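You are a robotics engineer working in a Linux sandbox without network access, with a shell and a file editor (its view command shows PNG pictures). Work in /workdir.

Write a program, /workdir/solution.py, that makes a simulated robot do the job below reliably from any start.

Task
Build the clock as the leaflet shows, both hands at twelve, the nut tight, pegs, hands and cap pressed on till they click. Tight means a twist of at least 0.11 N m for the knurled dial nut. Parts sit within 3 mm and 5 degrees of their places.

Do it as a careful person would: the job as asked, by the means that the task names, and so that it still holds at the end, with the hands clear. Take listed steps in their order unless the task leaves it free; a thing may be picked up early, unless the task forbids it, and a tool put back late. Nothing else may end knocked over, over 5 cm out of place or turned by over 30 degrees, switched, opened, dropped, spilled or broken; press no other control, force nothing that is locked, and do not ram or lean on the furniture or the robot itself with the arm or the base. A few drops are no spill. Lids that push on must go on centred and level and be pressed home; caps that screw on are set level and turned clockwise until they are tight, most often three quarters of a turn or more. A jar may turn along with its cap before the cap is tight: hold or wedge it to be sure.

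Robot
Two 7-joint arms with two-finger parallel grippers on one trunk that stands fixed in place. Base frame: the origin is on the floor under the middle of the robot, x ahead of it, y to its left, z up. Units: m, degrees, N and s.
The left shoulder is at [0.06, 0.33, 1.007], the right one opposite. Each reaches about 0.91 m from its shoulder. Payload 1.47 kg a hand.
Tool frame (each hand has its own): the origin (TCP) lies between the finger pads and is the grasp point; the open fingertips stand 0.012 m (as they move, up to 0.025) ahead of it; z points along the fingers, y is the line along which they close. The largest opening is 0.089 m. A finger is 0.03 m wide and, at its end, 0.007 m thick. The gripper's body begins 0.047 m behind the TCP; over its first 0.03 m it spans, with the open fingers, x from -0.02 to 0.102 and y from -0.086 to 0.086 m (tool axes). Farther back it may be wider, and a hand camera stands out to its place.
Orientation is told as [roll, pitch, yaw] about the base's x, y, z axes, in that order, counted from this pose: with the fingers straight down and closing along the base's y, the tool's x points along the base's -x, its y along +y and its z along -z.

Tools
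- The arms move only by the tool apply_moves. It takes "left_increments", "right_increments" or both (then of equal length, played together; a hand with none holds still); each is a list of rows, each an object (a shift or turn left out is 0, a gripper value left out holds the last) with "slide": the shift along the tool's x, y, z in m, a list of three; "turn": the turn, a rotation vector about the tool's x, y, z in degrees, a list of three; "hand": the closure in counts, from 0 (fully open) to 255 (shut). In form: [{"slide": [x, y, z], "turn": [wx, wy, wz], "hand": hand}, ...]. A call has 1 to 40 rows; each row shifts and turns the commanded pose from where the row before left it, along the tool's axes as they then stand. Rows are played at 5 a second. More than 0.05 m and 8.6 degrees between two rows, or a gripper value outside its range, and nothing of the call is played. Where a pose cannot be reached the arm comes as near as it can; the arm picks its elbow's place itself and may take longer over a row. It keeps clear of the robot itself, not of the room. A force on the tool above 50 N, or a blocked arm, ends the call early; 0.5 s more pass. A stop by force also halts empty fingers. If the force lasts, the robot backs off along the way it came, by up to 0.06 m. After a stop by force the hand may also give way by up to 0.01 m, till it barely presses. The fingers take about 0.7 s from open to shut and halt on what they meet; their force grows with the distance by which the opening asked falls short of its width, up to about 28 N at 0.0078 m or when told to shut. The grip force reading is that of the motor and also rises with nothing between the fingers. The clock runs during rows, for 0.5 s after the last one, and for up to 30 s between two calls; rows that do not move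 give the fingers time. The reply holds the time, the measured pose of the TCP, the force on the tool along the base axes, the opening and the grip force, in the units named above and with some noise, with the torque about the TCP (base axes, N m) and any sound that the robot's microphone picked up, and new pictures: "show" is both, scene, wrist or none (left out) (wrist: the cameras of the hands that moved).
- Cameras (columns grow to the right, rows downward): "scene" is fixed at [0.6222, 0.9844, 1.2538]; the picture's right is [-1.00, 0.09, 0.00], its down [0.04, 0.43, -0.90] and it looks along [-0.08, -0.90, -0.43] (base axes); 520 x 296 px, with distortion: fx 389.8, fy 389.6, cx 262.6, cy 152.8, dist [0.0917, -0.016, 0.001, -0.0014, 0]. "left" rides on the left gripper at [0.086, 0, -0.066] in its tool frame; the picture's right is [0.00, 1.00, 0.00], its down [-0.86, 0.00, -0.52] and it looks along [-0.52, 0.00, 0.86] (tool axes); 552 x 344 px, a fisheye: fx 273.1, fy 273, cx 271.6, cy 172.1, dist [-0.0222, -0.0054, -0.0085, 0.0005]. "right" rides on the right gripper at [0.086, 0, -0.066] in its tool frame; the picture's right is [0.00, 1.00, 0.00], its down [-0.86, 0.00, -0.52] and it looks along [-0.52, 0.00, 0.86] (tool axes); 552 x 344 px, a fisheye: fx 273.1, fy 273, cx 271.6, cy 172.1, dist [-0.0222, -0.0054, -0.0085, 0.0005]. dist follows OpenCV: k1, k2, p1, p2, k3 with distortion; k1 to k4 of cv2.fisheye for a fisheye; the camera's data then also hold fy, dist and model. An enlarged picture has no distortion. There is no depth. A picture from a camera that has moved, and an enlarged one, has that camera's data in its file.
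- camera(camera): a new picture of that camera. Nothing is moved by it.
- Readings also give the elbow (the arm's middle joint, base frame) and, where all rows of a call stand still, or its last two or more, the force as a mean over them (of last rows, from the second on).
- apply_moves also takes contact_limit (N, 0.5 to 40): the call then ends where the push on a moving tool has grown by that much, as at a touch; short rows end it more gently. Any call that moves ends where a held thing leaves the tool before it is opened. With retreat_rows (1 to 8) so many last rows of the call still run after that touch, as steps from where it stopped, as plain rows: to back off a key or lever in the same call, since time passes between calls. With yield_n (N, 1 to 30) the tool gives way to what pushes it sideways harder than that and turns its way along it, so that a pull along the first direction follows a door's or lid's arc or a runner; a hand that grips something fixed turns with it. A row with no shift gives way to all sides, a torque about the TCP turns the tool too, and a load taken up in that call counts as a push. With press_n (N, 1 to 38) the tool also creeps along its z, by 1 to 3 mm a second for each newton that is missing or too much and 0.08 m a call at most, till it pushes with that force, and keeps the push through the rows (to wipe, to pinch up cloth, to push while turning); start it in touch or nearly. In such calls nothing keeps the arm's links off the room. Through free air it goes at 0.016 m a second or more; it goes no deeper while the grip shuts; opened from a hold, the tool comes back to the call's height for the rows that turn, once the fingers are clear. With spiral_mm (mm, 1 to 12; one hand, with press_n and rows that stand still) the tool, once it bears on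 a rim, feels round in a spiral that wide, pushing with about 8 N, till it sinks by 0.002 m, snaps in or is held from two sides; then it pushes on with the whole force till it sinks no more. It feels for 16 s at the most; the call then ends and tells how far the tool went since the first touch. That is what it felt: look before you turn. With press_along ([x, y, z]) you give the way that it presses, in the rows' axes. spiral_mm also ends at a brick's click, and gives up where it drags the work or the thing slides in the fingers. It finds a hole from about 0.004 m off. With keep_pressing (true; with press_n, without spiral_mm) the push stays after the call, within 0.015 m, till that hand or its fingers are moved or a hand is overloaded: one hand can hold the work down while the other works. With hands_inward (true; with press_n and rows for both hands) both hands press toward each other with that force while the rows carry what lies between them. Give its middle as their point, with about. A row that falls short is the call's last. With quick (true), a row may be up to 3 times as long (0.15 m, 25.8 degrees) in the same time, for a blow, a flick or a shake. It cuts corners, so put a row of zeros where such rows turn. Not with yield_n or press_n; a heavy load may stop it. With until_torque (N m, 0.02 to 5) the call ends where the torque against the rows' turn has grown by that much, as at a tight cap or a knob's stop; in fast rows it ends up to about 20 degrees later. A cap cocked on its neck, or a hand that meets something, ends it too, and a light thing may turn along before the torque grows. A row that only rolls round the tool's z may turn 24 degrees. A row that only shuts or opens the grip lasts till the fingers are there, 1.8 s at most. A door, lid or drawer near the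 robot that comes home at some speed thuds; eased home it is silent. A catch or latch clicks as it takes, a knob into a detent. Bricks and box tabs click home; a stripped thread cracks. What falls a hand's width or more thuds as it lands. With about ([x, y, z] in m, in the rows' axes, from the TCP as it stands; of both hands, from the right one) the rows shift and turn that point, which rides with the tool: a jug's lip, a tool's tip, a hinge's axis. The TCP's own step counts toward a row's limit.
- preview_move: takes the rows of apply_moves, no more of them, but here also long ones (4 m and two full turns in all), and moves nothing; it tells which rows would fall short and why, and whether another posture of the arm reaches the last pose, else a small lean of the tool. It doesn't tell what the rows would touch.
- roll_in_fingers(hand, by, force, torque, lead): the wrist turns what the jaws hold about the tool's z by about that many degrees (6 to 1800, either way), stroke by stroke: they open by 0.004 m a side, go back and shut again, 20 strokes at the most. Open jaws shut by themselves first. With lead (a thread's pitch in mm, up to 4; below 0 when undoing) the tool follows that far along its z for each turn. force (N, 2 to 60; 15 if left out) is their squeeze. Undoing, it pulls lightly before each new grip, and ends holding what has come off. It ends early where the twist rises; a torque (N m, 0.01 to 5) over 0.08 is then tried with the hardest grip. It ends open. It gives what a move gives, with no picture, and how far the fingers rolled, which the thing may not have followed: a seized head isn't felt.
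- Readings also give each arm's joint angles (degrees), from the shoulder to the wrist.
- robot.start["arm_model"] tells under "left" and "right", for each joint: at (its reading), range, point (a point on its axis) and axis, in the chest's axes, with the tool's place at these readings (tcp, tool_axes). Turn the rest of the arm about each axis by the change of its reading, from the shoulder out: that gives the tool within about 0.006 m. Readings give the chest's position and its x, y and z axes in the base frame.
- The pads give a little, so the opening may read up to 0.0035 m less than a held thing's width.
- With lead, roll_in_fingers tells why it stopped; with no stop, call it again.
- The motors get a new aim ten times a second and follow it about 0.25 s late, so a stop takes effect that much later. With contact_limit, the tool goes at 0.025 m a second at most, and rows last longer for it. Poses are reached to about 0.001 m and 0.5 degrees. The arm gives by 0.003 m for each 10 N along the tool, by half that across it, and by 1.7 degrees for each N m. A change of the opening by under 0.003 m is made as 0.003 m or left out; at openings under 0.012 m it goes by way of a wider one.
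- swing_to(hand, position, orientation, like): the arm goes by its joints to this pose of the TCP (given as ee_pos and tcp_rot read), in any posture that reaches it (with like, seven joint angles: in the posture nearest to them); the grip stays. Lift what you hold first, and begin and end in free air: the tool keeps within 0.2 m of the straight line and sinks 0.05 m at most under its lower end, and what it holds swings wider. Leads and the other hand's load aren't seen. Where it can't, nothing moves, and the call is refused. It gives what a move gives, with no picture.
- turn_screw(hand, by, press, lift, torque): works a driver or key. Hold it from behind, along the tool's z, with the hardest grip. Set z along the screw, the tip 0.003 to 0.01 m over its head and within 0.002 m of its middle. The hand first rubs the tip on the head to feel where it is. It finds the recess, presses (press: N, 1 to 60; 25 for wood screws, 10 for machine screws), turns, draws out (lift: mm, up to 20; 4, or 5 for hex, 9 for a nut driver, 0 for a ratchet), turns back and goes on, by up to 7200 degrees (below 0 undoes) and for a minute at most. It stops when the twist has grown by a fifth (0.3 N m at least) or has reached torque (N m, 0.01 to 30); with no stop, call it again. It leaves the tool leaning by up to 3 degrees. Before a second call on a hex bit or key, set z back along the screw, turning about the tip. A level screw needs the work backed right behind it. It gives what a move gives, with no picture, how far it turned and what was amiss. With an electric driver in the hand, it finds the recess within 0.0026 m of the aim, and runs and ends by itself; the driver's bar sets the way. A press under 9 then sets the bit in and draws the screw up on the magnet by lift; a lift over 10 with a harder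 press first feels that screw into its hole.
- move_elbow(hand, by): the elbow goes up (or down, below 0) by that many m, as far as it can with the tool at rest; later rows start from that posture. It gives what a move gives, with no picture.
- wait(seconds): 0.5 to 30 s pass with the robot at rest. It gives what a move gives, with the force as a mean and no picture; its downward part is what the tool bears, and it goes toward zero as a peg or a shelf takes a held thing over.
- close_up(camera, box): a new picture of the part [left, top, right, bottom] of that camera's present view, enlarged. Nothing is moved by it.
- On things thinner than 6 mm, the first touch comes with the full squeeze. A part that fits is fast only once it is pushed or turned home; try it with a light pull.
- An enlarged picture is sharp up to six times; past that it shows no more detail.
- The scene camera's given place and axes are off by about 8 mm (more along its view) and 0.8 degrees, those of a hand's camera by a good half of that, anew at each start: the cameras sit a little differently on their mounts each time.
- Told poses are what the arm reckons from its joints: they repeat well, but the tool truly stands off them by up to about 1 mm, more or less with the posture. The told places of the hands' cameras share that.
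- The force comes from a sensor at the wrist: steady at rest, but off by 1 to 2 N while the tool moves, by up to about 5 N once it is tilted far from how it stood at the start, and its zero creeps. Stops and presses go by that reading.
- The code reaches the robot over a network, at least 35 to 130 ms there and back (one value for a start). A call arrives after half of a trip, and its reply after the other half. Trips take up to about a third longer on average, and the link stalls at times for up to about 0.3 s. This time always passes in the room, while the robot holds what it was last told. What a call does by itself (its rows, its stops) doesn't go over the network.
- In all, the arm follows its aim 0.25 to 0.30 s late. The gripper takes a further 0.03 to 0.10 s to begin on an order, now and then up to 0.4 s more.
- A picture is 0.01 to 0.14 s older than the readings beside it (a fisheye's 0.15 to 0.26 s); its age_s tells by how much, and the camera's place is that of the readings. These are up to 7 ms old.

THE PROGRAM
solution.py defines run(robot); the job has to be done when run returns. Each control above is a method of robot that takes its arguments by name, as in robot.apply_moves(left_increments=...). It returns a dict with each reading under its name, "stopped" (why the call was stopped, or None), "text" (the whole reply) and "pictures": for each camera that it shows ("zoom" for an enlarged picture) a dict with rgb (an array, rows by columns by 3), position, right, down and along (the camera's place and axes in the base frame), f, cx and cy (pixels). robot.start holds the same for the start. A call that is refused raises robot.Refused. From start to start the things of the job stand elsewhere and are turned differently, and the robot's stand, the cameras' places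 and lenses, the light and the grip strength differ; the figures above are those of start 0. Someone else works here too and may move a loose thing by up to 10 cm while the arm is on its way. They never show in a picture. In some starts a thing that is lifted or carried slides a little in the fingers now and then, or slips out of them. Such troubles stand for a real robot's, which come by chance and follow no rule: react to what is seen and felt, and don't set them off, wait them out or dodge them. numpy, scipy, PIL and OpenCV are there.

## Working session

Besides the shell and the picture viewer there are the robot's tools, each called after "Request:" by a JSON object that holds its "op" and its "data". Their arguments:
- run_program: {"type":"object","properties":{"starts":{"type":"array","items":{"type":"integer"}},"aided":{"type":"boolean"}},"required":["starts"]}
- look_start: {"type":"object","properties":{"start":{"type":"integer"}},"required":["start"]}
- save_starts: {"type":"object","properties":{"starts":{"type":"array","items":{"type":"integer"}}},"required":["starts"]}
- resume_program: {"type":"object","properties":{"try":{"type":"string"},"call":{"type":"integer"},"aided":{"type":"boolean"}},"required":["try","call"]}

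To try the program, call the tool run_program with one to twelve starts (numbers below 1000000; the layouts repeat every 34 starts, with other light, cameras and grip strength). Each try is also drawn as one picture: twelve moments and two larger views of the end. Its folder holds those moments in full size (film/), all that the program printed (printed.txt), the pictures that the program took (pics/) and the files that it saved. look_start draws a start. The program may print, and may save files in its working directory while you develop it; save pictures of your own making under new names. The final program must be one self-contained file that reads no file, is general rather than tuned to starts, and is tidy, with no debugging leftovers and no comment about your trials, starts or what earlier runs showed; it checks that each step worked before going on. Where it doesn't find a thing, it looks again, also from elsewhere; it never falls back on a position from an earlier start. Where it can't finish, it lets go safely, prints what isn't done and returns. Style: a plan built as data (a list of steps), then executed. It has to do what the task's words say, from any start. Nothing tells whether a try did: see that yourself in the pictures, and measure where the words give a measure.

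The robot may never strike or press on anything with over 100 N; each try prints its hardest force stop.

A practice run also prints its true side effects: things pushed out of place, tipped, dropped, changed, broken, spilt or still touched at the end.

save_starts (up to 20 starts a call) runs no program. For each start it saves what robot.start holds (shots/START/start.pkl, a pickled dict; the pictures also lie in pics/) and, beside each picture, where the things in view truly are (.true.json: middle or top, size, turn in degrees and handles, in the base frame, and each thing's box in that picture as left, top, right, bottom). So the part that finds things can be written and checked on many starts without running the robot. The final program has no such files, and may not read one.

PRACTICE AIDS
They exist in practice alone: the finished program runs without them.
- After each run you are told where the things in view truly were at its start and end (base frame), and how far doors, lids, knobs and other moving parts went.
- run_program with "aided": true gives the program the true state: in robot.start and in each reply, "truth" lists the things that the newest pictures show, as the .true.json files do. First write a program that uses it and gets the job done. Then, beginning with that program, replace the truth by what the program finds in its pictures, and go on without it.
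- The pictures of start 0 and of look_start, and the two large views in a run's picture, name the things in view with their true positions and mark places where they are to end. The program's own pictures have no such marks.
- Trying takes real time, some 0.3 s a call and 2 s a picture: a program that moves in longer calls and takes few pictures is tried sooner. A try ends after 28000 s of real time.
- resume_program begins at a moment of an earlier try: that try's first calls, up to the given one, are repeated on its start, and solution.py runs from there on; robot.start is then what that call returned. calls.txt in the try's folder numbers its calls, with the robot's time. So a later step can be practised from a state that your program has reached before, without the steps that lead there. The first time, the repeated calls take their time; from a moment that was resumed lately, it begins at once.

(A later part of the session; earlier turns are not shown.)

```bash
cd /workdir && cat src/a_core.py
```

```text
"""Builds the toy clock of the leaflet with two arms and their hand cameras."""
import cv2
import numpy as np
from scipy.ndimage import map_coordinates
from scipy.optimize import least_squares
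from scipy.spatial.transform import Rotation

MM = 0.001
UP = np.array([0.0, 0.0, 1.0])
FINGERS_DOWN = np.diag([-1.0, 1.0, -1.0])
WIDEST = 0.0888


class Trouble(Exception):
    """Something did not work out; the step may be tried again."""


# ---------------------------------------------------------------- geometry

def unit(v):
    v = np.asarray(v, float)
    return v / np.linalg.norm(v)


def spin(axis, degrees):
    return Rotation.from_rotvec(unit(axis) * np.radians(degrees)).as_matrix()


def level(heading):
    """The horizontal unit vector with this heading."""
    return np.array([np.cos(np.radians(heading)), np.sin(np.radians(heading)), 0.0])


def heading_of(v):
    return np.degrees(np.arctan2(v[1], v[0]))


def wrap(degrees, period=360.0):
    return (degrees + period / 2) % period - period / 2


def angle_between(a, b):
    return np.degrees(np.arccos(np.clip(unit(a) @ unit(b), -1, 1)))


def lean(heading, tilt):
    """Tool axes with the camera's side toward the heading and the fingers leaning that way."""
    return spin(UP, heading + 180) @ spin([0, 1, 0], tilt) @ FINGERS_DOWN


def axes_about(z, x=(1.0, 0.0, 0.0)):
    """Axes with the given z, and x as near as can be to the given one."""
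    z = unit(z)
    y = np.cross(z, x)
    y = unit(y if np.linalg.norm(y) > 1e-6 else np.cross(z, [0.0, 1.0, 0.0]))
    return np.column_stack([np.cross(y, z), y, z])


def circle(radius, height=0.0, count=36):
    a = np.arange(count) * 2 * np.pi / count
    return np.column_stack([radius * np.cos(a), radius * np.sin(a), np.full(count, height)])


def cylinder(radius, low, high):
    return np.vstack([circle(radius, low), circle(radius, high)])


def block(xs, ys, zs):
    return np.array([[x, y, z] for x in xs for y in ys for z in zs], float)


class Pose:
    """A place and three axes."""

    def __init__(self, p=(0.0, 0.0, 0.0), R=None):
        self.p = np.array(p, float)
        self.R = np.eye(3) if R is None else np.array(R, float)

    def __call__(self, points):
        return self.p + np.asarray(points, float) @ self.R.T

    def __matmul__(self, other):
        return Pose(self(other.p), self.R @ other.R)

    def __add__(self, shift):
        return Pose(self.p + shift, self.R)

    def local(self, points):
        return (np.asarray(points, float) - self.p) @ self.R

    def inverse(self):
        return Pose(-self.p @ self.R, self.R.T)

    def nudged(self, change):
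        """Shifted and turned along its own axes by six numbers (m, rad)."""
        return self @ Pose(change[:3], Rotation.from_rotvec(change[3:6]).as_matrix())

    def turned(self, axis, degrees, about):
        R = spin(axis, degrees)
        return Pose(about + R @ (self.p - about), R @ self.R)

    def turn_to(self, other):
        """The rotation vector (degrees, own axes) that leads to the other pose."""
        return Rotation.from_matrix(self.R.T @ other.R).as_rotvec(degrees=True)


def tip_reach(opening):
    """How far the fingertips stand ahead of the TCP: they swing on 55 mm links."""
    return np.sqrt(0.055 ** 2 - (opening / 2 - 0.009) ** 2) - 0.0299


def finger_boxes(opening):
    """The two fingers as boxes in the tool's frame: lowest and highest corner of each."""
    boxes = MM * np.array([[[-16, 0, -11], [16, 7, 0]], [[-16, 0, -40], [16, 8, -11]],
                           [[-9, 0, -70], [9, 13, -11]]]) + [0, opening / 2, tip_reach(opening)]
    return np.vstack([boxes, np.sort(boxes * [1, -1, 1], axis=1)])


def hand_boxes(opening):
    """The whole hand as boxes in the tool's frame: fingers, their links, body, camera and wrist."""
    links = MM * np.array([[[-17, 0, -55], [17, 21, -38]], [[-19, 0, -75], [19, 37, -52]],
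                           [[-12, 0, -100], [12, 53, -61]]]) + [0, opening / 2, tip_reach(opening)]
    body = MM * np.array([[[-21, -53, -120], [28, 53, -47]], [[-58, -42, -150], [45, 42, -82]],
                          [[0, -48, -105], [112, 48, -62]], [[-46, -46, -300], [46, 46, -120]]])
    return np.vstack([finger_boxes(opening), links, np.sort(links * [1, -1, 1], axis=1), body])


def gap_to_boxes(points, boxes):
    """How far the nearest of the points is from any of the boxes; below 0 inside one."""
    beyond = np.maximum(boxes[:, 0] - points[:, None], points[:, None] - boxes[:, 1])
    gaps = np.linalg.norm(np.maximum(beyond, 0), axis=2) + np.minimum(beyond.max(axis=2), 0)
    return gaps.min(initial=1.0)


def lowest(pose, boxes):
    """The height of the lowest corner of boxes that ride with a pose."""
    return pose.p[2] + (boxes * pose.R[2]).min(axis=1).sum(axis=1).min()


# ---------------------------------------------------------------- pictures

# Colours as (red - green, green - blue) over the brightest channel.
PALETTE = {"grey": (0.0, 0.0), "wood": (0.20, 0.24), "orange": (0.45, 0.36), "yellow": (0.20, 0.52),
           "red": (0.55, -0.02), "teal": (-0.55, -0.02), "blue": (-0.30, -0.32)}


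def told_pose(picture):
    axes = np.column_stack([picture["right"], picture["down"], picture["along"]])
    return Pose(picture["position"], Rotation.from_matrix(axes).as_matrix())


class View:
    """An enlarged picture, the place of its camera, and the hands that stand in its way."""

    def __init__(self, picture, pose, grey=1.0, hands=()):
        self.rgb = (np.asarray(picture["rgb"]) / grey).astype(np.float32)
        self.f = picture["f"]
        self.c = np.array([picture["cx"], picture["cy"]], float)
        self.pose, self.hands = pose, list(hands)
        smooth = cv2.GaussianBlur(self.rgb, (0, 0), 0.9)
        self.light = np.log(smooth.mean(axis=2) + 15.0)
        self.warmth = np.log(smooth[..., :2].sum(axis=2) + 30.0) - 0.6 * np.log(smooth[..., 2] + 15.0)
        self.chroma = -np.diff(smooth, axis=2) / (smooth.max(axis=2, keepdims=True) + 12.0)

    def tint(self, colour, rivals=None, palette=PALETTE):
        """For each pixel 1 at this colour, falling to 0 at any of the others."""
        own, shares = np.array(palette[colour]), []
        for name in rivals or palette:
            if name != colour:
                gap = own - palette[name]
                shares.append((self.chroma - palette[name]) @ gap / (gap @ gap))
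        return np.clip(np.min(shares, axis=0), 0.0, 1.0).astype(np.float32)

    def unhidden(self, points, margin=0.6 * MM):
        """Which of the points are in the picture and not behind a finger."""
        seen = self.shows(self.pixels(points), 4)
        for hand, opening in self.hands:
            eye = hand.local(self.pose.p)
            ray = hand.local(points) - eye
            for box in finger_boxes(opening) + [[-margin], [margin]]:
                cuts = (box - eye) / np.where(ray == 0, 1e-9, ray)[..., None, :]
                enter, leave = cuts.min(axis=-2).max(axis=-1), cuts.max(axis=-2).min(axis=-1)
                seen &= (enter > leave) | (enter > 1) | (leave < 0)
        return seen

    def pixels(self, points, pose=None):
        d = (pose or self.pose).local(points)
        return self.c + self.f * d[..., :2] / np.maximum(d[..., 2:], 1e-3)

    def rays(self, pixels):
        d = (np.asarray(pixels, float) - self.c) / self.f
        return np.concatenate([d, np.ones_like(d[..., :1])], axis=-1) @ self.pose.R.T

    def on_plane(self, pixels, point, normal=UP):
        d = self.rays(pixels)
        return self.pose.p + d * ((point - self.pose.p) @ normal / (d @ normal))[..., None]

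    def shows(self, pixels, margin=2):
        far = np.array(self.rgb.shape[1::-1]) - 1 - margin
        return np.all((pixels >= margin) & (pixels <= far), axis=-1)

    def scale_at(self, point):
        """Pixels per metre at a point."""
        return self.f / self.pose.local(point)[2]


class Chart:
    """A view redrawn on a plane: columns run along the plane's x, rows along its y."""

    def __init__(self, view, plane, half, pitch):
        self.plane, self.pitch = plane, pitch
        self.middle = int(round(half / pitch))
        cells = np.arange(2 * self.middle + 1)
        source = view.pixels(self.points(np.stack(np.meshgrid(cells, cells), axis=-1)))
        self.valid, self.source = view.shows(source).astype(np.float32), source.astype(np.float32)
        self.rgb = self.drawn(view.rgb)

    def drawn(self, field):
        return cv2.remap(field, self.source, None, cv2.INTER_LINEAR, borderMode=cv2.BORDER_REPLICATE)

    def points(self, cells):
        flat = (np.asarray(cells, float) - self.middle) * self.pitch
        return self.plane.p + flat @ self.plane.R[:, :2].T

    def cells(self, points):
        return self.plane.local(points)[..., :2] / self.pitch + self.middle

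    def blurred(self, field, size):
        return cv2.GaussianBlur(field, (0, 0), size / self.pitch)


def sample(field, pixels):
    return map_coordinates(field, [pixels[..., 1], pixels[..., 0]], order=1, mode="nearest")


def falling_edges(field, pixels, normals, reach):
    """Where the field falls most steeply along each normal: the offsets and the slopes."""
    steps = np.arange(-reach - 1, reach + 1.01, 0.5)
    profile = sample(field, pixels[:, None] + steps[None, :, None] * normals[:, None])
    slope = profile[:, :-2] - profile[:, 2:]
    best = np.argmax(slope[:, 1:-1] * (1 - 0.3 * (steps[2:-2] / reach) ** 2), axis=1) + 1
    a, b, c = (slope[np.arange(len(best)), best + k] for k in (-1, 0, 1))
    return steps[best + 1] + 0.5 * np.clip(0.5 * (a - c) / np.minimum(a - 2 * b + c, -1e-9), -1, 1), b


def peaks(field, above, apart):
    """Local maxima, the highest first, as (column, row)."""
    size = 2 * int(apart) + 1
    top = (field > above) & (field >= cv2.dilate(field, np.ones((size, size), np.uint8)))
    rows, columns = np.nonzero(top)
    return np.column_stack([columns, rows])[np.argsort(-field[rows, columns])].astype(float)


def outline(view, pieces, spacing):
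    """Samples of the outline of some convex pieces: two corners and a share for each, and its normal."""
    hulls, ends, shares, normals, first = [], [], [], [], 0
    for piece in pieces:
        pixels = view.pixels(piece).astype(np.float32)
        order = cv2.convexHull(pixels, clockwise=False, returnPoints=False).ravel()
        sides = pixels[np.roll(order, -1)] - pixels[order]
        lengths = np.maximum(np.linalg.norm(sides, axis=1), 1e-6)
        outward = sides @ [[0, -1], [1, 0]] / lengths[:, None]
        walk = np.arange(spacing / 2, lengths.sum(), spacing)
        side = np.searchsorted(np.cumsum(lengths), walk).clip(0, len(order) - 1)
        shares.append(1 - (np.cumsum(lengths)[side] - walk) / lengths[side])
        ends.append(first + np.column_stack([order[side], np.roll(order, -1)[side]]))
        normals.append(outward[side])
        hulls.append((outward, np.sum(outward * pixels[order], axis=1)))
        first += len(piece)
    owner = np.repeat(np.arange(len(pieces)), [len(share) for share in shares])
    ends, shares, normals = np.vstack(ends), np.concatenate(shares), np.vstack(normals)
    points = between(pieces, ends, shares)
    free, outside = view.unhidden(points), view.pixels(points) + 2.0 * normals
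    for index, (outward, offsets) in enumerate(hulls):
        free &= (owner == index) | ((outside @ outward.T - offsets).max(axis=1) > 1.0)
    return ends[free], shares[free], normals[free]


def between(pieces, ends, shares):
    corners = np.vstack(pieces)
    return corners[ends[:, 0]] * (1 - shares[:, None]) + corners[ends[:, 1]] * shares[:, None]


def fit_outline(sights, guess, spread, reaches=(3.0, 1.5, 0.8, 0.5), steep=0.08):
    """Fits a shape's numbers so that its outline lies where the pictures' fields fall off.

    Each sight is a view, a field in it and a function from the numbers to convex pieces; edges are
    sought within the reaches (mm). Returns the numbers and the share of the outline that lies on an edge.
    """
    count = len(guess)
    guess, spread = np.r_[guess, np.zeros(len(sights))], np.r_[spread, np.full(len(sights), 0.1 * MM)]
    x = guess.copy()

    def misses(numbers):
        """How far the edges lie from the outline, which blur may swell a little in each sight."""
        return np.concatenate([np.zeros(0)] + [
            (np.sum((view.pixels(between(shape(numbers), ends, shares)) - pixels) * normals, axis=1)
             + numbers[count + index] * scale) / max(0.12 * MM * scale, 0.5)
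            for index, view, shape, scale, ends, shares, normals, pixels in marks])

    for reach in reaches:
        marks, total = [], 0
        for index, (view, field, shape) in enumerate(sights):
            pieces = shape(x)
            scale = view.scale_at(pieces[0].mean(axis=0))
            size = np.ptp(view.pixels(np.vstack(pieces)), axis=0).max()
            ends, shares, normals = outline(view, pieces, max(size / 40, 2.0))
            total += len(ends)
            if len(ends):
                pixels = view.pixels(between(pieces, ends, shares)) + x[count + index] * scale * normals
                offsets, slopes = falling_edges(field, pixels, normals, max(np.ceil(reach * MM * scale), 2))
                found = slopes > np.clip(0.3 * np.percentile(slopes, 80), 0.3 * steep, steep)
                marks.append((index, view, shape, scale, ends[found], shares[found], normals[found],
                              (pixels + offsets[:, None] * normals)[found]))
        for _ in range(3):
            miss = misses(x)
            slopes = np.column_stack([(misses(x + 1e-3 * step) - miss) / 1e-3 for step in np.diag(spread)])
            weights = 0.1 / (1 + (miss / max(1.5, 2.0 * reach)) ** 2)
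            x = x - spread * np.linalg.solve(slopes.T @ (weights[:, None] * slopes) + np.eye(len(x)),
                                             slopes.T @ (weights * miss) + (x - guess) / spread)
    return x[:count], np.sum(np.abs(misses(x)) < 2.5) / max(total, 12)


# ---------------------------------------------------------------- the arms

class Linkage:
    """The joints of one arm, to choose a posture with the elbow up."""

    def __init__(self, start, side):
        model, chest = start["arm_model"][side], np.array(start["chest position"])
        self.zero, self.limits = np.radians(model["at"]), np.radians(model["range"])
        self.points = np.array(model["point"]) + chest
        self.axes = np.array([unit(axis) for axis in model["axis"]])
        self.tool = Pose(model["tcp"] + chest, np.array(model["tool_axes"]).T)
        self.sense = np.array([-1, 1, -1, 1, -1, 1, -1]) if side == "left" else np.ones(7)

    def forward(self, joints):
        moved, points, axes = Pose(), [], []
        for point, axis, angle in zip(self.points, self.axes, joints - self.zero):
            points.append(moved(point))
            axes.append(moved.R @ axis)
            R = moved.R @ cv2.Rodrigues(axis * angle)[0]
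            moved = Pose(points[-1] - R @ point, R)
        return moved @ self.tool, np.array(points), np.array(axes)

    def solve(self, goal, joints):
        for count in range(50):
            tool, points, axes = self.forward(joints)
            miss = np.r_[goal.p - tool.p, 0.3 * cv2.Rodrigues(goal.R @ tool.R.T)[0].ravel()]
            jacobian = np.vstack([np.cross(axes, tool.p - points).T, 0.3 * axes.T])
            inverse = jacobian.T @ np.linalg.inv(jacobian @ jacobian.T + 1e-4 * np.eye(6))
            step = inverse @ miss
            if count < 35:
                step -= 0.5 * joints[2] * (np.eye(7) - inverse @ jacobian)[:, 2]
            step *= min(1.0, 0.3 / max(np.abs(step).max(), 1e-9))
            joints = np.clip(joints + step, self.limits[:, 0] + 0.03, self.limits[:, 1] - 0.03)
            if np.abs(step).max() < 1e-3:
                break
        return joints, np.linalg.norm(miss)

    def posture(self, goal):
        bearing = heading_of(goal.p - self.points[0])
        wrist = np.radians(wrap(bearing - heading_of(np.cross(UP, goal.R[:, 1]))))
        options = []
        for roll, bend in ((0, 1.0), (1.3, 0.8), (-1.3, 0.8), (0, -0.3)):
            seed = np.array([np.radians(bearing), 0.5, 0, 1.4, roll, bend,
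                             np.clip(wrist - roll, -2.9, 2.9)])
            joints, miss = self.solve(goal, seed * self.sense)
            options.append((1000 * miss + 0.3 * abs(joints[4]) + abs(joints[2]), joints))
        return np.degrees(min(options, key=lambda option: option[0])[1])


class Arm:
    """One arm with its gripper and its camera."""

    def __init__(self, robot, side):
        self.robot, self.side = robot, side
        self.linkage = Linkage(robot.start, side)
        self.shoulder = self.linkage.points[0]
        self.read(robot.start)
        self.lens = {key: robot.start["pictures"][side][key] for key in ("f", "cx", "cy", "dist")}
        self.frame_size = np.array(robot.start["pictures"][side]["rgb"].shape[1::-1])
        self.told_mounts = [self.pose.inverse() @ told_pose(robot.start["pictures"][side])]
        self.mount_error, self.grey = np.zeros(6), np.ones(3)

    def read(self, reply):
        if self.side + "_ee_pos" in reply:
            get = lambda name: np.array(reply[f"{self.side}_{name}"], float)
            turn = Rotation.from_euler("xyz", get("tcp_rot"), degrees=True).as_matrix()
            self.pose = Pose(get("ee_pos"), turn @ FINGERS_DOWN)
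            self.force, self.moment = get("force"), get("moment")
            self.opening, self.joints = float(get("opening")), get("joint angles")
        return reply

    # -- reach

    def stretch(self, pose):
        """The distance from the shoulder to the wrist; the straight arm measures 0.649 m."""
        z = pose.R[:, 2]
        d = pose.p - 0.247 * z - self.shoulder
        return np.hypot(d @ z, np.linalg.norm(d - (d @ z) * z) - 0.076)

    def reaches(self, pose):
        return 0.25 < self.stretch(pose) < 0.632

    def bearing(self, point):
        return heading_of(point - self.shoulder)

    # -- motion

    def swing(self, goal, floor):
        """Goes by the joints, elbow up, to a pose over the goal, with the hand above the floor all the way."""
        boxes = hand_boxes(self.opening)
        for spare in np.arange(0.01, 0.2, 0.02):
            if lowest(self.pose, boxes) < floor + spare - 0.005:
                self.shift((floor + spare - lowest(self.pose, boxes)) * UP, step=0.025, rest=0)
            end = goal + max(0.0, floor + spare - lowest(goal, boxes)) * UP
            joints = self.linkage.posture(end)
            if all(lowest(self.linkage.forward(np.radians(angles))[0], boxes) > floor - 0.005
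                   for angles in np.linspace(self.joints, joints, 12)):
                break
        turn = Rotation.from_matrix(end.R @ FINGERS_DOWN).as_euler("xyz", degrees=True)
        self.checked(self.robot.swing_to(hand=self.side, position=end.p.tolist(),
                                         orientation=turn.tolist(), like=joints.tolist()))

    def rows(self, poses, step, sweep):
        rows, last = [], self.pose
        for pose in poses:
            shift, turn = pose.p - last.p, last.turn_to(pose)
            count = int(max(1, np.ceil(np.linalg.norm(shift) / step),
                            np.ceil(np.linalg.norm(turn) / sweep)))
            axes = last.R
            for _ in range(count):
                rows.append({"slide": (shift @ axes / count).tolist(), "turn": (turn / count).tolist()})
                axes = axes @ Rotation.from_rotvec(turn / count, degrees=True).as_matrix()
            last = pose
        return rows

    def checked(self, reply, may_stop=False):
        self.read(reply)
        if "out of reach" in reply["text"]:
            raise Trouble(f"the {self.side} arm falls short")
        if reply["stopped"] and not may_stop:
            raise Trouble(reply["stopped"])
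        return reply

    def play(self, rows, **options):
        for first in range(0, len(rows), 40):
            reply = self.robot.apply_moves(**{self.side + "_increments": rows[first:first + 40]}, **options)
            if self.checked(reply, may_stop=bool(options))["stopped"]:
                break
        return reply

    def move(self, *poses, step=0.04, sweep=8.0, opening=None, rest=1, **options):
        """Goes through the poses in straight lines and returns the reply."""
        rows = self.rows(poses, step, sweep) + [{"slide": [0, 0, 0]} for _ in range(rest)]
        if opening is not None:
            rows[0]["hand"] = self.counts(opening)
        return self.play(rows, **options)

    def shift(self, by, **options):
        return self.move(self.pose + by, **options)

    def settle(self, pose, within=0.25 * MM, tries=7):
        """Repeats a small move until the measured pose is the wanted one; height matters less."""
        for count in range(tries):
            miss = (pose.p - self.pose.p) * [1, 1, 0.5]
            if (np.linalg.norm(miss) < within * (1 + 0.1 * count)
                    and np.linalg.norm(self.pose.turn_to(pose)) < 0.45):
                break
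            share = 0.6 if np.linalg.norm(miss) < MM else 1.0
            turn = np.radians(self.pose.turn_to(pose))
            self.move(self.pose.nudged(share * np.r_[self.pose.local(pose.p), turn]), step=0.005)

    def give(self, load):
        """How far the aim must lie beyond the tool for it to push straight down with this load (N)."""
        return -load * MM * (UP + 0.44 * level(self.bearing(self.pose.p)))

    def press(self, most, travel, point):
        """Pushes down in steps until something snaps, keeping a point of the tool from wandering."""
        start, spot, idle = self.pose.p, self.pose(point), self.force
        pushed, snapped = np.zeros(3), False
        for _ in range(20):
            load, moved = (self.force - idle)[2], self.pose(point) - spot
            log('   press', np.round(self.force - idle, 1), mm3(moved), snapped)
            if snapped or load > most or -moved[2] > travel or np.linalg.norm(moved[:2]) > 3 * MM:
                break
            step = self.give(3.5) - 0.7 * moved * [1, 1, 0]
            snapped, pushed = "snap" in self.shift(step, step=1.5 * MM)["text"], pushed + step
        self.shift(self.pose.p - start - pushed, step=6 * MM)
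        return snapped

    @staticmethod
    def counts(opening):
        return int(np.clip(round(255 * (1 - opening / WIDEST)), 0, 255))

    def jaws(self, opening):
        return self.play([{"hand": self.counts(opening)}, {"slide": [0, 0, 0]}])

    # -- sight

    @property
    def told_mount(self):
        return Pose(np.mean([mount.p for mount in self.told_mounts], axis=0),
                    Rotation.from_matrix([mount.R for mount in self.told_mounts]).mean().as_matrix())

    @property
    def mount(self):
        """The camera's place on the tool."""
        return self.told_mount.nudged(self.mount_error)

    def picture(self, point, radius):
        """An enlarged picture of a ball about a point that is given in the tool's frame."""
        d = self.mount.local(point)
        off_axis = np.arctan2(np.hypot(d[0], d[1]), d[2])
        bent = off_axis * (1 + np.polyval(np.r_[self.lens["dist"][::-1], 0], off_axis ** 2))
        middle = [self.lens["cx"], self.lens["cy"]] + self.lens["f"] * bent * unit(d[:2] + 1e-9)
        half = np.clip(self.lens["f"] * np.arctan2(radius, np.linalg.norm(d)), 40, 171)
        middle = np.clip(middle, half, self.frame_size - half)
        reply = self.robot.close_up(camera=self.side, box=np.r_[middle - half, middle + half].tolist())
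        return reply["pictures"]["zoom"]

    def view(self, point, radius):
        picture = self.picture(self.pose.local(point), radius)
        return View(picture, told_pose(picture).nudged(self.mount_error), self.grey,
                    [(self.pose, self.opening)])

    def hand_view(self, point, radius):
        """Like view, with the point and the result in the tool's frame."""
        return View(self.picture(point, radius), self.mount, self.grey, [(Pose(), self.opening)])

    def aim(self, point, distance, heading, tilt=25.0, above=10.0):
        """A pose that shows the point from this distance, so many degrees above the camera's axis."""
        R, mount = lean(heading, tilt), self.mount
        sight = mount.R @ spin([1, 0, 0], above) @ UP
        return Pose(point - R @ (mount.p + distance * sight), R)
```

```bash
cd /workdir && cat src/b_calib.py src/c_parts.py src/e_bench.py
```

```text
# ---------------------------------------------------------------- holes

def brightness(rgb):
    return np.log(rgb.mean(axis=-1) + 15.0)


def dark_holes(chart, radius):
    """The middles of round dark spots of about this radius on an even, lighter ground."""
    light = chart.blurred(brightness(chart.rgb), 0.25 * MM)
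    depth = chart.blurred(light, 2.0 * radius) - chart.blurred(light, 0.5 * radius)
    spokes = circle(1.0, count=24)[:, :2]
    size, found = radius / chart.pitch, []
    for middle in peaks(depth * chart.valid, 0.15, size)[:150]:
        around = middle + 1.6 * size * spokes
        ground = sample(light, around)
        if sample(chart.valid, around).min() < 0.5 or np.percentile(ground, 15) - sample(light, middle[None]) < 0.3:
            continue
        plain, width = -np.exp(light), size
        for _ in range(2):
            offsets, _ = falling_edges(plain, middle + width * spokes, spokes, 0.5 * size)
            terms, kept = np.column_stack([spokes, np.ones(len(spokes))]), np.ones(len(spokes), bool)
            for _ in range(3):
                change = np.linalg.lstsq(terms[kept], offsets[kept], rcond=None)[0]
                misfit = np.abs(offsets - terms @ change)
                kept = misfit <= np.percentile(misfit, 75)
            middle, width = middle + change[:2], width + change[2]
        if 0.7 < width / size < 1.35 and np.median(misfit) < 0.08 * size:
            found.append(middle)
    return chart.points(np.reshape(found, (-1, 2)))


def ring_places(ring):
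    """The twelve places of a ring given as x, y, z, radius and heading of the first place."""
    return ring[:3] + ring[3] * np.array([level(ring[4] - 30 * hour) for hour in range(12)])


def rings_among(holes, least=9):
    """Level rings of twelve places, of about the clock's size, on which enough of the holes lie."""
    flat, rings = holes[:, 0] + 1j * holes[:, 1], []
    hours = np.exp(2j * np.pi * np.arange(12) / 12)
    for a in flat:
        for b in flat[(abs(flat - a) > 0.024) & (abs(flat - a) < 0.042)]:
            spoke = (b - a) / (hours[1] - 1)
            middle = a - spoke
            if any(abs(middle - complex(*ring[:2])) < 0.02 for ring in rings):
                continue
            for slack in (0.006, 0.003):
                gaps = abs((middle + spoke * hours)[:, None] - flat)
                seen = gaps.min(axis=1) < slack
                if seen.sum() < least:
                    break
                terms = np.column_stack([np.ones(seen.sum()), hours[seen]])
                middle, spoke = np.linalg.lstsq(terms, flat[gaps.argmin(axis=1)[seen]], rcond=None)[0]
            else:
                rings.append(np.array([middle.real, middle.imag, holes[0, 2], abs(spoke),
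                                       np.degrees(np.angle(spoke))]))
    return rings


def match(places, holes, slack):
    """Pairs of places and holes that lie near each other: their two lists of indices."""
    if not len(holes):
        return np.zeros(0, int), np.zeros(0, int)
    gaps = np.linalg.norm(places[:, None] - holes, axis=2)
    near = np.nonzero(gaps.min(axis=1) < slack)[0]
    return near, gaps.argmin(axis=1)[near]


# ---------------------------------------------------------------- calibration

# Straight stretches of a finger's outline: tool x, distance from the pad, distance from the tip.
FINGER_EDGES = MM * np.array([[[-14.62, -0.05, -28.0], [-14.62, -0.05, -8.0]],
                              [[-9.0, -0.06, -1.44], [9.0, -0.06, -1.44]],
                              [[15.55, 3.0, -2.24], [15.55, 6.2, -2.24]],
                              [[15.86, 6.89, -11.0], [15.86, 6.89, -6.0]]])


def on_finger(points, opening, sign):
    return (points + [0.0, opening / 2, tip_reach(opening)]) * [1, sign, 1]


def finger_marks(view, opening, reach):
    """Pixels on the fingers' straight edges: (finger, edge, pixels) for each edge that is seen."""
    dark = -cv2.GaussianBlur(view.rgb.mean(axis=2), (0, 0), 0.8)
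    marks = []
    for sign in (-1, 1):
        inside = view.pixels(on_finger(MM * np.array([0.0, 4.0, -12.0]), opening, sign))
        for edge in FINGER_EDGES:
            pixels = view.pixels(on_finger(np.linspace(*edge, 8), opening, sign))
            if not view.shows(pixels, 12).all():
                continue
            normal = unit((pixels[-1] - pixels[0]) @ [[0, 1], [-1, 0]])
            normal *= np.sign(normal @ (pixels.mean(axis=0) - inside))
            offsets, slopes = falling_edges(dark, pixels, np.tile(normal, (8, 1)), reach)
            pixels = pixels + offsets[:, None] * normal
            good = (slopes > 10) & (sample(dark, pixels - 4 * normal) > -70)
            marks.append((sign, edge, pixels[good]))
    return marks


def solve_mount(arm, ring, sightings, finger_views):
    """Fits the camera's error on its mount, and the ring, to the holes and the fingers seen."""
    told_mount = arm.told_mount

    def misfits(x, marks):
        error, places = x[5:11], ring_places(x[:5])
        parts = [(view.pixels(places[hours], told.nudged(error)) - pixels).ravel() / 2
                 for view, told, hours, pixels in sightings]
        parts.append(error / np.repeat([6 * MM, 0.008], 3))
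        for (view, opening), change, seen in zip(finger_views, x[11:], marks):
            parts.append([change / (0.03 * MM if opening > WIDEST - MM else 0.3 * MM)])
            for sign, edge, pixels in seen:
                a, b = view.pixels(on_finger(edge, opening + change, sign), told_mount.nudged(error))
                parts.append((pixels - a) @ unit((b - a) @ [[0, 1], [-1, 0]]))
        return np.concatenate(parts)

    x, marks = np.r_[ring, arm.mount_error, np.zeros(len(finger_views))], [[] for _ in finger_views]
    steps = np.r_[[MM] * 4, 1.0, [MM] * (len(x) - 5)]
    for reach in (2.5 * MM, 1.0 * MM, 0.4 * MM, None):
        x = least_squares(misfits, x, x_scale=steps, loss="soft_l1", args=(marks,)).x
        if reach:
            for view, _ in finger_views:
                view.pose = told_mount.nudged(x[5:11])
            marks = [finger_marks(view, opening + change, reach * view.f / 0.11)
                     for (view, opening), change in zip(finger_views, x[11:])]
    count = sum(len(pixels) for seen in marks for _, _, pixels in seen)
    left = np.abs(misfits(x, marks))
    holes = sum(pixels.size for _, _, _, pixels in sightings)
    if count < 80 or np.percentile(left[:holes], 95) > 1.5 or np.median(left[holes:]) > 0.6:
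        raise Trouble("the camera's place on the hand is unsure")
    return x[:5], x[5:11]


def calibrate(arm, ring):
    """Finds how the camera sits on the hand, and returns the case's ring of holes."""
    bearing, sightings, finger_views = arm.bearing(ring[:3]), [], []
    for shift, distance, swing, tilt in ((0.0, 0.30, 0, 25), (0.05, 0.26, 0, 25), (-0.05, 0.26, 0, 25),
                                         (0.0, 0.26, 30, 35), (0.0, 0.26, -30, 35), (0.0, 0.20, 0, 25)):
        arm.move(arm.aim(ring[:3] + shift * level(bearing + 90), distance, bearing + swing, tilt), rest=3)
        picture = arm.picture(arm.pose.local(ring[:3]), 0.085)
        told = told_pose(picture)
        arm.told_mounts.append(arm.pose.inverse() @ told)
        view = View(picture, told.nudged(arm.mount_error))
        holes = dark_holes(Chart(view, Pose(ring[:3]), 0.11, 0.3 * MM), 0.042 * ring[3])
        for seen in rings_among(holes, 7)[:1]:
            seen[4] = ring[4] + wrap(seen[4] - ring[4], 30)
            hours, found = match(ring_places(seen), holes, 2 * MM)
            sightings.append((view, told, hours, view.pixels(holes[found])))
    for opening, sides, radius in ((0.014, [0], 0.025), (0.044, [0], 0.04), (WIDEST, [-1, 1], 0.03)):
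        arm.jaws(opening)
        for side in sides:
            middle = [0.0, side * opening / 2, tip_reach(opening) - 0.008]
            finger_views.append((arm.hand_view(middle, radius), arm.opening))
    if len(sightings) < 4:
        raise Trouble("the case's holes are not seen well enough")
    ring, arm.mount_error = solve_mount(arm, ring, sightings, finger_views)
    return ring


# ---------------------------------------------------------------- the parts

# The kit's measures are in its own millimetres; their true size is taken from the case.
CASE_TOP, DIAL_TOP, TRAY_FLOOR, POCKET_FLOOR, SHAFT_TIP = 23.6, 27.4, 5.8, 5.6, 58.0
DIAL_RADIUS, RING_RADIUS = 88.75, 60.0


def turned_part(*rings):
    """A convex piece with these (radius, height) rings."""
    return np.vstack([circle(*ring) for ring in rings])


def blade(half, root, shoulder, tip, thick):
    return np.array([[x, side * y, z] for x, y in ((root, half), (shoulder, half), (tip, 0.2))
                     for side in (-1, 1) for z in (0, thick)])


def round_spots(chart, field, inside, outside, least):
    """Places where the field is higher on a circle than on a wider one, nearly all the way round."""
    smooth = chart.blurred(chart.drawn(field), 0.3 * (outside - inside))
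    moved = lambda by: cv2.warpAffine(smooth, np.c_[np.eye(2), -by / chart.pitch], smooth.shape[::-1],
                                      borderMode=cv2.BORDER_REPLICATE)
    steps = np.sort([moved(inside * way) - moved(outside * way) for way in circle(1, count=12)[:, :2]], axis=0)
    return chart.points(peaks(steps[3:8].mean(axis=0) * chart.valid, least, inside / chart.pitch)[:24])


def best_heading(view, origins, probes, mm):
    """The level pose, of all headings about these origins, at which the probes read highest.

    A probe is a field, points of the part, and their weight. The origin is the middle of the first probe.
    """
    poses = [Pose(origin - R @ probes[0][1].mean(axis=0) * mm, R)
             for origin in origins for R in (spin(UP, heading) for heading in range(0, 360, 4))]
    score = sum(weight * sample(field, view.pixels(np.array([pose(mm * points) for pose in poses]))).mean(axis=1)
                for field, points, weight in probes)
    return poses[int(np.argmax(score))], score.max()


class Part:
    """A kind of part: its shape, which stands on z = 0, and how to tell it in a picture."""

    name, colour, pieces, rests = "", "", [], (TRAY_FLOOR, 0.0)

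    def __init__(self, mm):
        self.mm = mm

    def field(self, view):
        return view.tint(self.colour)

    def layers(self, view):
        """Pairs of a field and the pieces whose outline shows in it."""
        return [(self.field(view), self.pieces)]

    def fit(self, views, pose, spread, **options):
        """The pose that fits the pictures, and how well; spread is along the pose's own axes (mm, degrees)."""
        def shape(pieces):
            return lambda x: [pose.nudged(x)(piece * self.mm) for piece in pieces]

        spread = np.maximum(spread, 1e-3) * np.repeat([MM, np.pi / 180], 3)
        sights = [(view, field, shape(pieces)) for view in views for field, pieces in self.layers(view)]
        x, quality = fit_outline(sights, np.zeros(6), spread, **options)
        return pose.nudged(x), quality

    def chart(self, view, middle, height, half):
        pitch = max(0.35 * MM, 1 / view.scale_at(middle))
        return Chart(view, Pose(middle + height * self.mm * UP), half, pitch)


class Movement(Part):
    name, colour, width = "movement", "red", 51.0
    body = block((-28.5, 28.5), (-25.5, 25.5), (0, 16))
    label = block((18.4, 29.2), (-10.4, 10.4), (15.9, 16))
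    tab = block((28, 39.7), (-9.4, 9.4), (0, 5.7))
    shaft = [cylinder(3.6, 16, 30), cylinder(2.7, 30, 39), turned_part((1.6, 39), (1.6, 52), (1.1, 52.5))]
    pieces = [body, label, tab, *shaft]

    def layers(self, view):
        return [(self.field(view), [self.label, self.tab]), (view.light, self.shaft)]

    def guesses(self, view, floor, half):
        red, brass = self.field(view), view.tint("wood", ["grey"])
        chart, found = self.chart(view, floor, 16, half), []
        probes = [(red, block((20, 24, 28), (-8, 0, 8), (16,)), 1), (red, block((32, 38), (-7, 7), (5,)), 0.5),
                  (red, block((20, 26), (-14, 14), (16,)), -0.5), (red, block((14,), (-8, 0, 8), (16,)), -0.5),
                  (brass, circle(2.8, 22, 6), 0.7), (brass, circle(15, 16, 8), -1)]
        for cell in peaks(chart.blurred(chart.drawn(red), 5 * MM) * chart.valid, 0.3, 0.02 / chart.pitch)[:4]:
            origins = chart.points(cell) + MM * block(range(-9, 10, 3), range(-9, 10, 3), (0,))
            pose, score = best_heading(view, origins, probes, self.mm)
            found += [pose] * int(score > 1.0)
        return found


class RoundPart(Part):
    radius, height, bore, contrast = 0.0, 0.0, 0.0, 0.25

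    @property
    def pieces(self):
        return [cylinder(self.radius, 0, self.height)]

    @property
    def width(self):
        return 2 * self.radius

    def guesses(self, view, floor, half):
        chart = self.chart(view, floor, self.height / 2, half)
        spots = round_spots(chart, self.field(view), (self.radius - 2) * self.mm,
                            (self.radius + 2.5) * self.mm, self.contrast)
        return [Pose(spot - self.height / 2 * self.mm * UP) for spot in spots]


class RubberWasher(RoundPart):
    name, radius, height, rests, contrast = "rubber washer", 12.0, 1.8, (14.5, TRAY_FLOOR, 0.0), 0.12

    def field(self, view):
        return -view.light


class BrassWasher(RoundPart):
    name, radius, height, rests = "brass washer", 9.9, 1.6, (14.5, TRAY_FLOOR, 0.0)

    def field(self, view):
        return view.warmth


class Peg(Part):
    """Its origin is under the head, and its z runs from the stem to the head."""

    head = turned_part((6, 0), (6, 8.6), (5.1, 9.5))
    stem = turned_part((1.3, -12), (2.35, -10.9), (2.35, 0))
    pieces = [head, stem]

    def __init__(self, mm, colour):
        self.mm, self.colour, self.name = mm, colour, colour + " peg"


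class Nut(RoundPart):
    name, radius, height = "nut", 9.6, 7.9

    def field(self, view):
        return view.warmth


class Cap(RoundPart):
    name, colour, radius, height = "cap", "yellow", 6.0, 10.0


class HourHand(Part):
    name, colour, radius, height = "hour hand", "red", 7.9, 7.0
    pieces = [cylinder(radius, 0, height), blade(3.8, 5, 25, 33.3, 2.4)]


class MinuteHand(Part):
    name, colour, radius, height = "minute hand", "blue", 6.75, 6.3
    pieces = [cylinder(radius, 0, height), blade(2.9, 5, 43, 51, 1.5)]


# ---------------------------------------------------------------- the work place

def pinch(point, heading, tilt, width):
    """The tool's pose at which the lower corners of the pads stand either side of a point."""
    R = lean(heading, tilt)
    return Pose(point - R @ [-15 * MM, 0.0, tip_reach(width)], R)


class Bench:
    """What is known of the table and the clock, and the ways of getting about over them."""

    def __init__(self, robot):
        self.robot = robot
        self.left, self.right = Arm(robot, "left"), Arm(robot, "right")
        self.mm, self.face, self.pegs = MM, CASE_TOP, {}

    def other(self, arm):
        return self.right if arm is self.left else self.left

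    def on_table(self, arm, point, height=0.0):
        return np.r_[point[:2], arm.clock.p[2] + height * self.mm]

    def on_clock(self, arm, x=0.0, y=0.0, z=0.0):
        return arm.clock(self.mm * np.array([x, y, z]))

    # -- getting about

    def rest_pose(self, arm):
        return Pose([0.48, np.copysign(0.38, arm.shoulder[1]), arm.shoulder[2]], lean(0, 25))

    def travel(self, arm, goal, clear=0.08, **options):
        """Up, across and down."""
        if np.linalg.norm((goal.p - arm.pose.p)[:2]) > 0.02 or np.linalg.norm(arm.pose.turn_to(goal)) > 10:
            arm.swing(goal, arm.clock.p[2] + clear)
        return arm.move(goal, **{"rest": 3, "step": 0.025, **options})

    def park(self, arm):
        if np.linalg.norm(arm.pose.p - self.rest_pose(arm).p) > 0.02:
            self.travel(arm, self.rest_pose(arm), rest=1)

    def look_from(self, arm, point, distance, swing=0.0, tilt=25.0, above=5.0):
        """Brings the camera over a point, leaning further where the reach asks for it."""
        for more in sorted(range(-30, 31, 3), key=abs):
            pose = arm.aim(point, distance, arm.bearing(point) + swing, tilt + more, above)
            if arm.reaches(pose):
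                break
        self.travel(arm, pose)

    # -- the clock

    def heading_by_hanger(self, view, ring, table):
        """The heading of twelve o'clock, where the red hanger is; None if that is not seen."""
        red, scale = view.tint("red"), ring[3] / RING_RADIUS
        hanger = scale * np.vstack([circle(6, 5, 8) + [97, 0, 0], block((84, 88), (-2, 2), (31,))])
        places = np.array([Pose([*ring[:2], table], spin(UP, ring[4] + 30 * hour))(hanger) for hour in range(12)])
        scores = (sample(red, view.pixels(places)) * view.unhidden(places)).mean(axis=1)
        return ring[4] + 30 * np.argmax(scores) if scores.max() > 0.25 else None

    def calibrate_arm(self, arm):
        """Seeks the case, and learns from it the camera's mount, the table's height and the kit's size."""
        arm.clock = Pose([0.68, 0.0, 0.74])
        for spot in [(0.68, 0.02), (0.70, -0.1), (0.70, 0.14), (0.58, 0.02), (0.78, 0.02)] * 2:
            spot = np.r_[spot, 0.76]
            self.look_from(arm, spot, 0.33)
            view = arm.view(spot, 0.2)
            for ring in rings_among(dark_holes(Chart(view, Pose(spot), 0.22, 0.5 * MM), 2.7 * MM), 8):
                if self.heading_by_hanger(view, ring, ring[2] - CASE_TOP * MM) is None:
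                    continue
                try:
                    ring = calibrate(arm, ring)
                except Trouble:
                    break
                self.mm = ring[3] / RING_RADIUS
                table = ring[2] - CASE_TOP * self.mm + 1.3 * MM
                self.look_from(arm, ring[:3], 0.28)
                view = arm.view(ring[:3], 0.14)
                around = view.pixels(np.r_[ring[:2], table] + circle(88 * self.mm))
                grey = np.median([sample(view.rgb[..., c], around) for c in range(3)], axis=1)
                arm.grey = arm.grey * grey / grey.mean()
                heading = self.heading_by_hanger(view, ring, table)
                if heading is not None:
                    arm.clock = Pose([*ring[:2], table], spin(UP, heading))
                    return
        raise Trouble("the case is not found")

    def see_clock(self, arm, view, least=7):
        """Finds the clock in a view by its holes; tells whether that worked."""
        middle = self.on_clock(arm, z=self.face)
        marks = dark_holes(Chart(view, Pose(middle), 0.2, 0.5 * MM), 2.75 * self.mm)
        before = heading_of(arm.clock.R[:, 0])
        for ring in sorted(rings_among(marks, least), key=lambda ring: np.linalg.norm(ring[:3] - middle)):
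            heading = self.heading_by_hanger(view, ring, arm.clock.p[2])
            if heading is None and np.linalg.norm(ring[:3] - middle) < 0.01:
                heading = before + wrap(ring[4] - before, 30)
            if heading is not None and abs(ring[3] / self.mm / RING_RADIUS - 1) < 0.03:
                arm.clock = Pose(self.on_table(arm, ring), spin(UP, heading))
                return True
        return False
```

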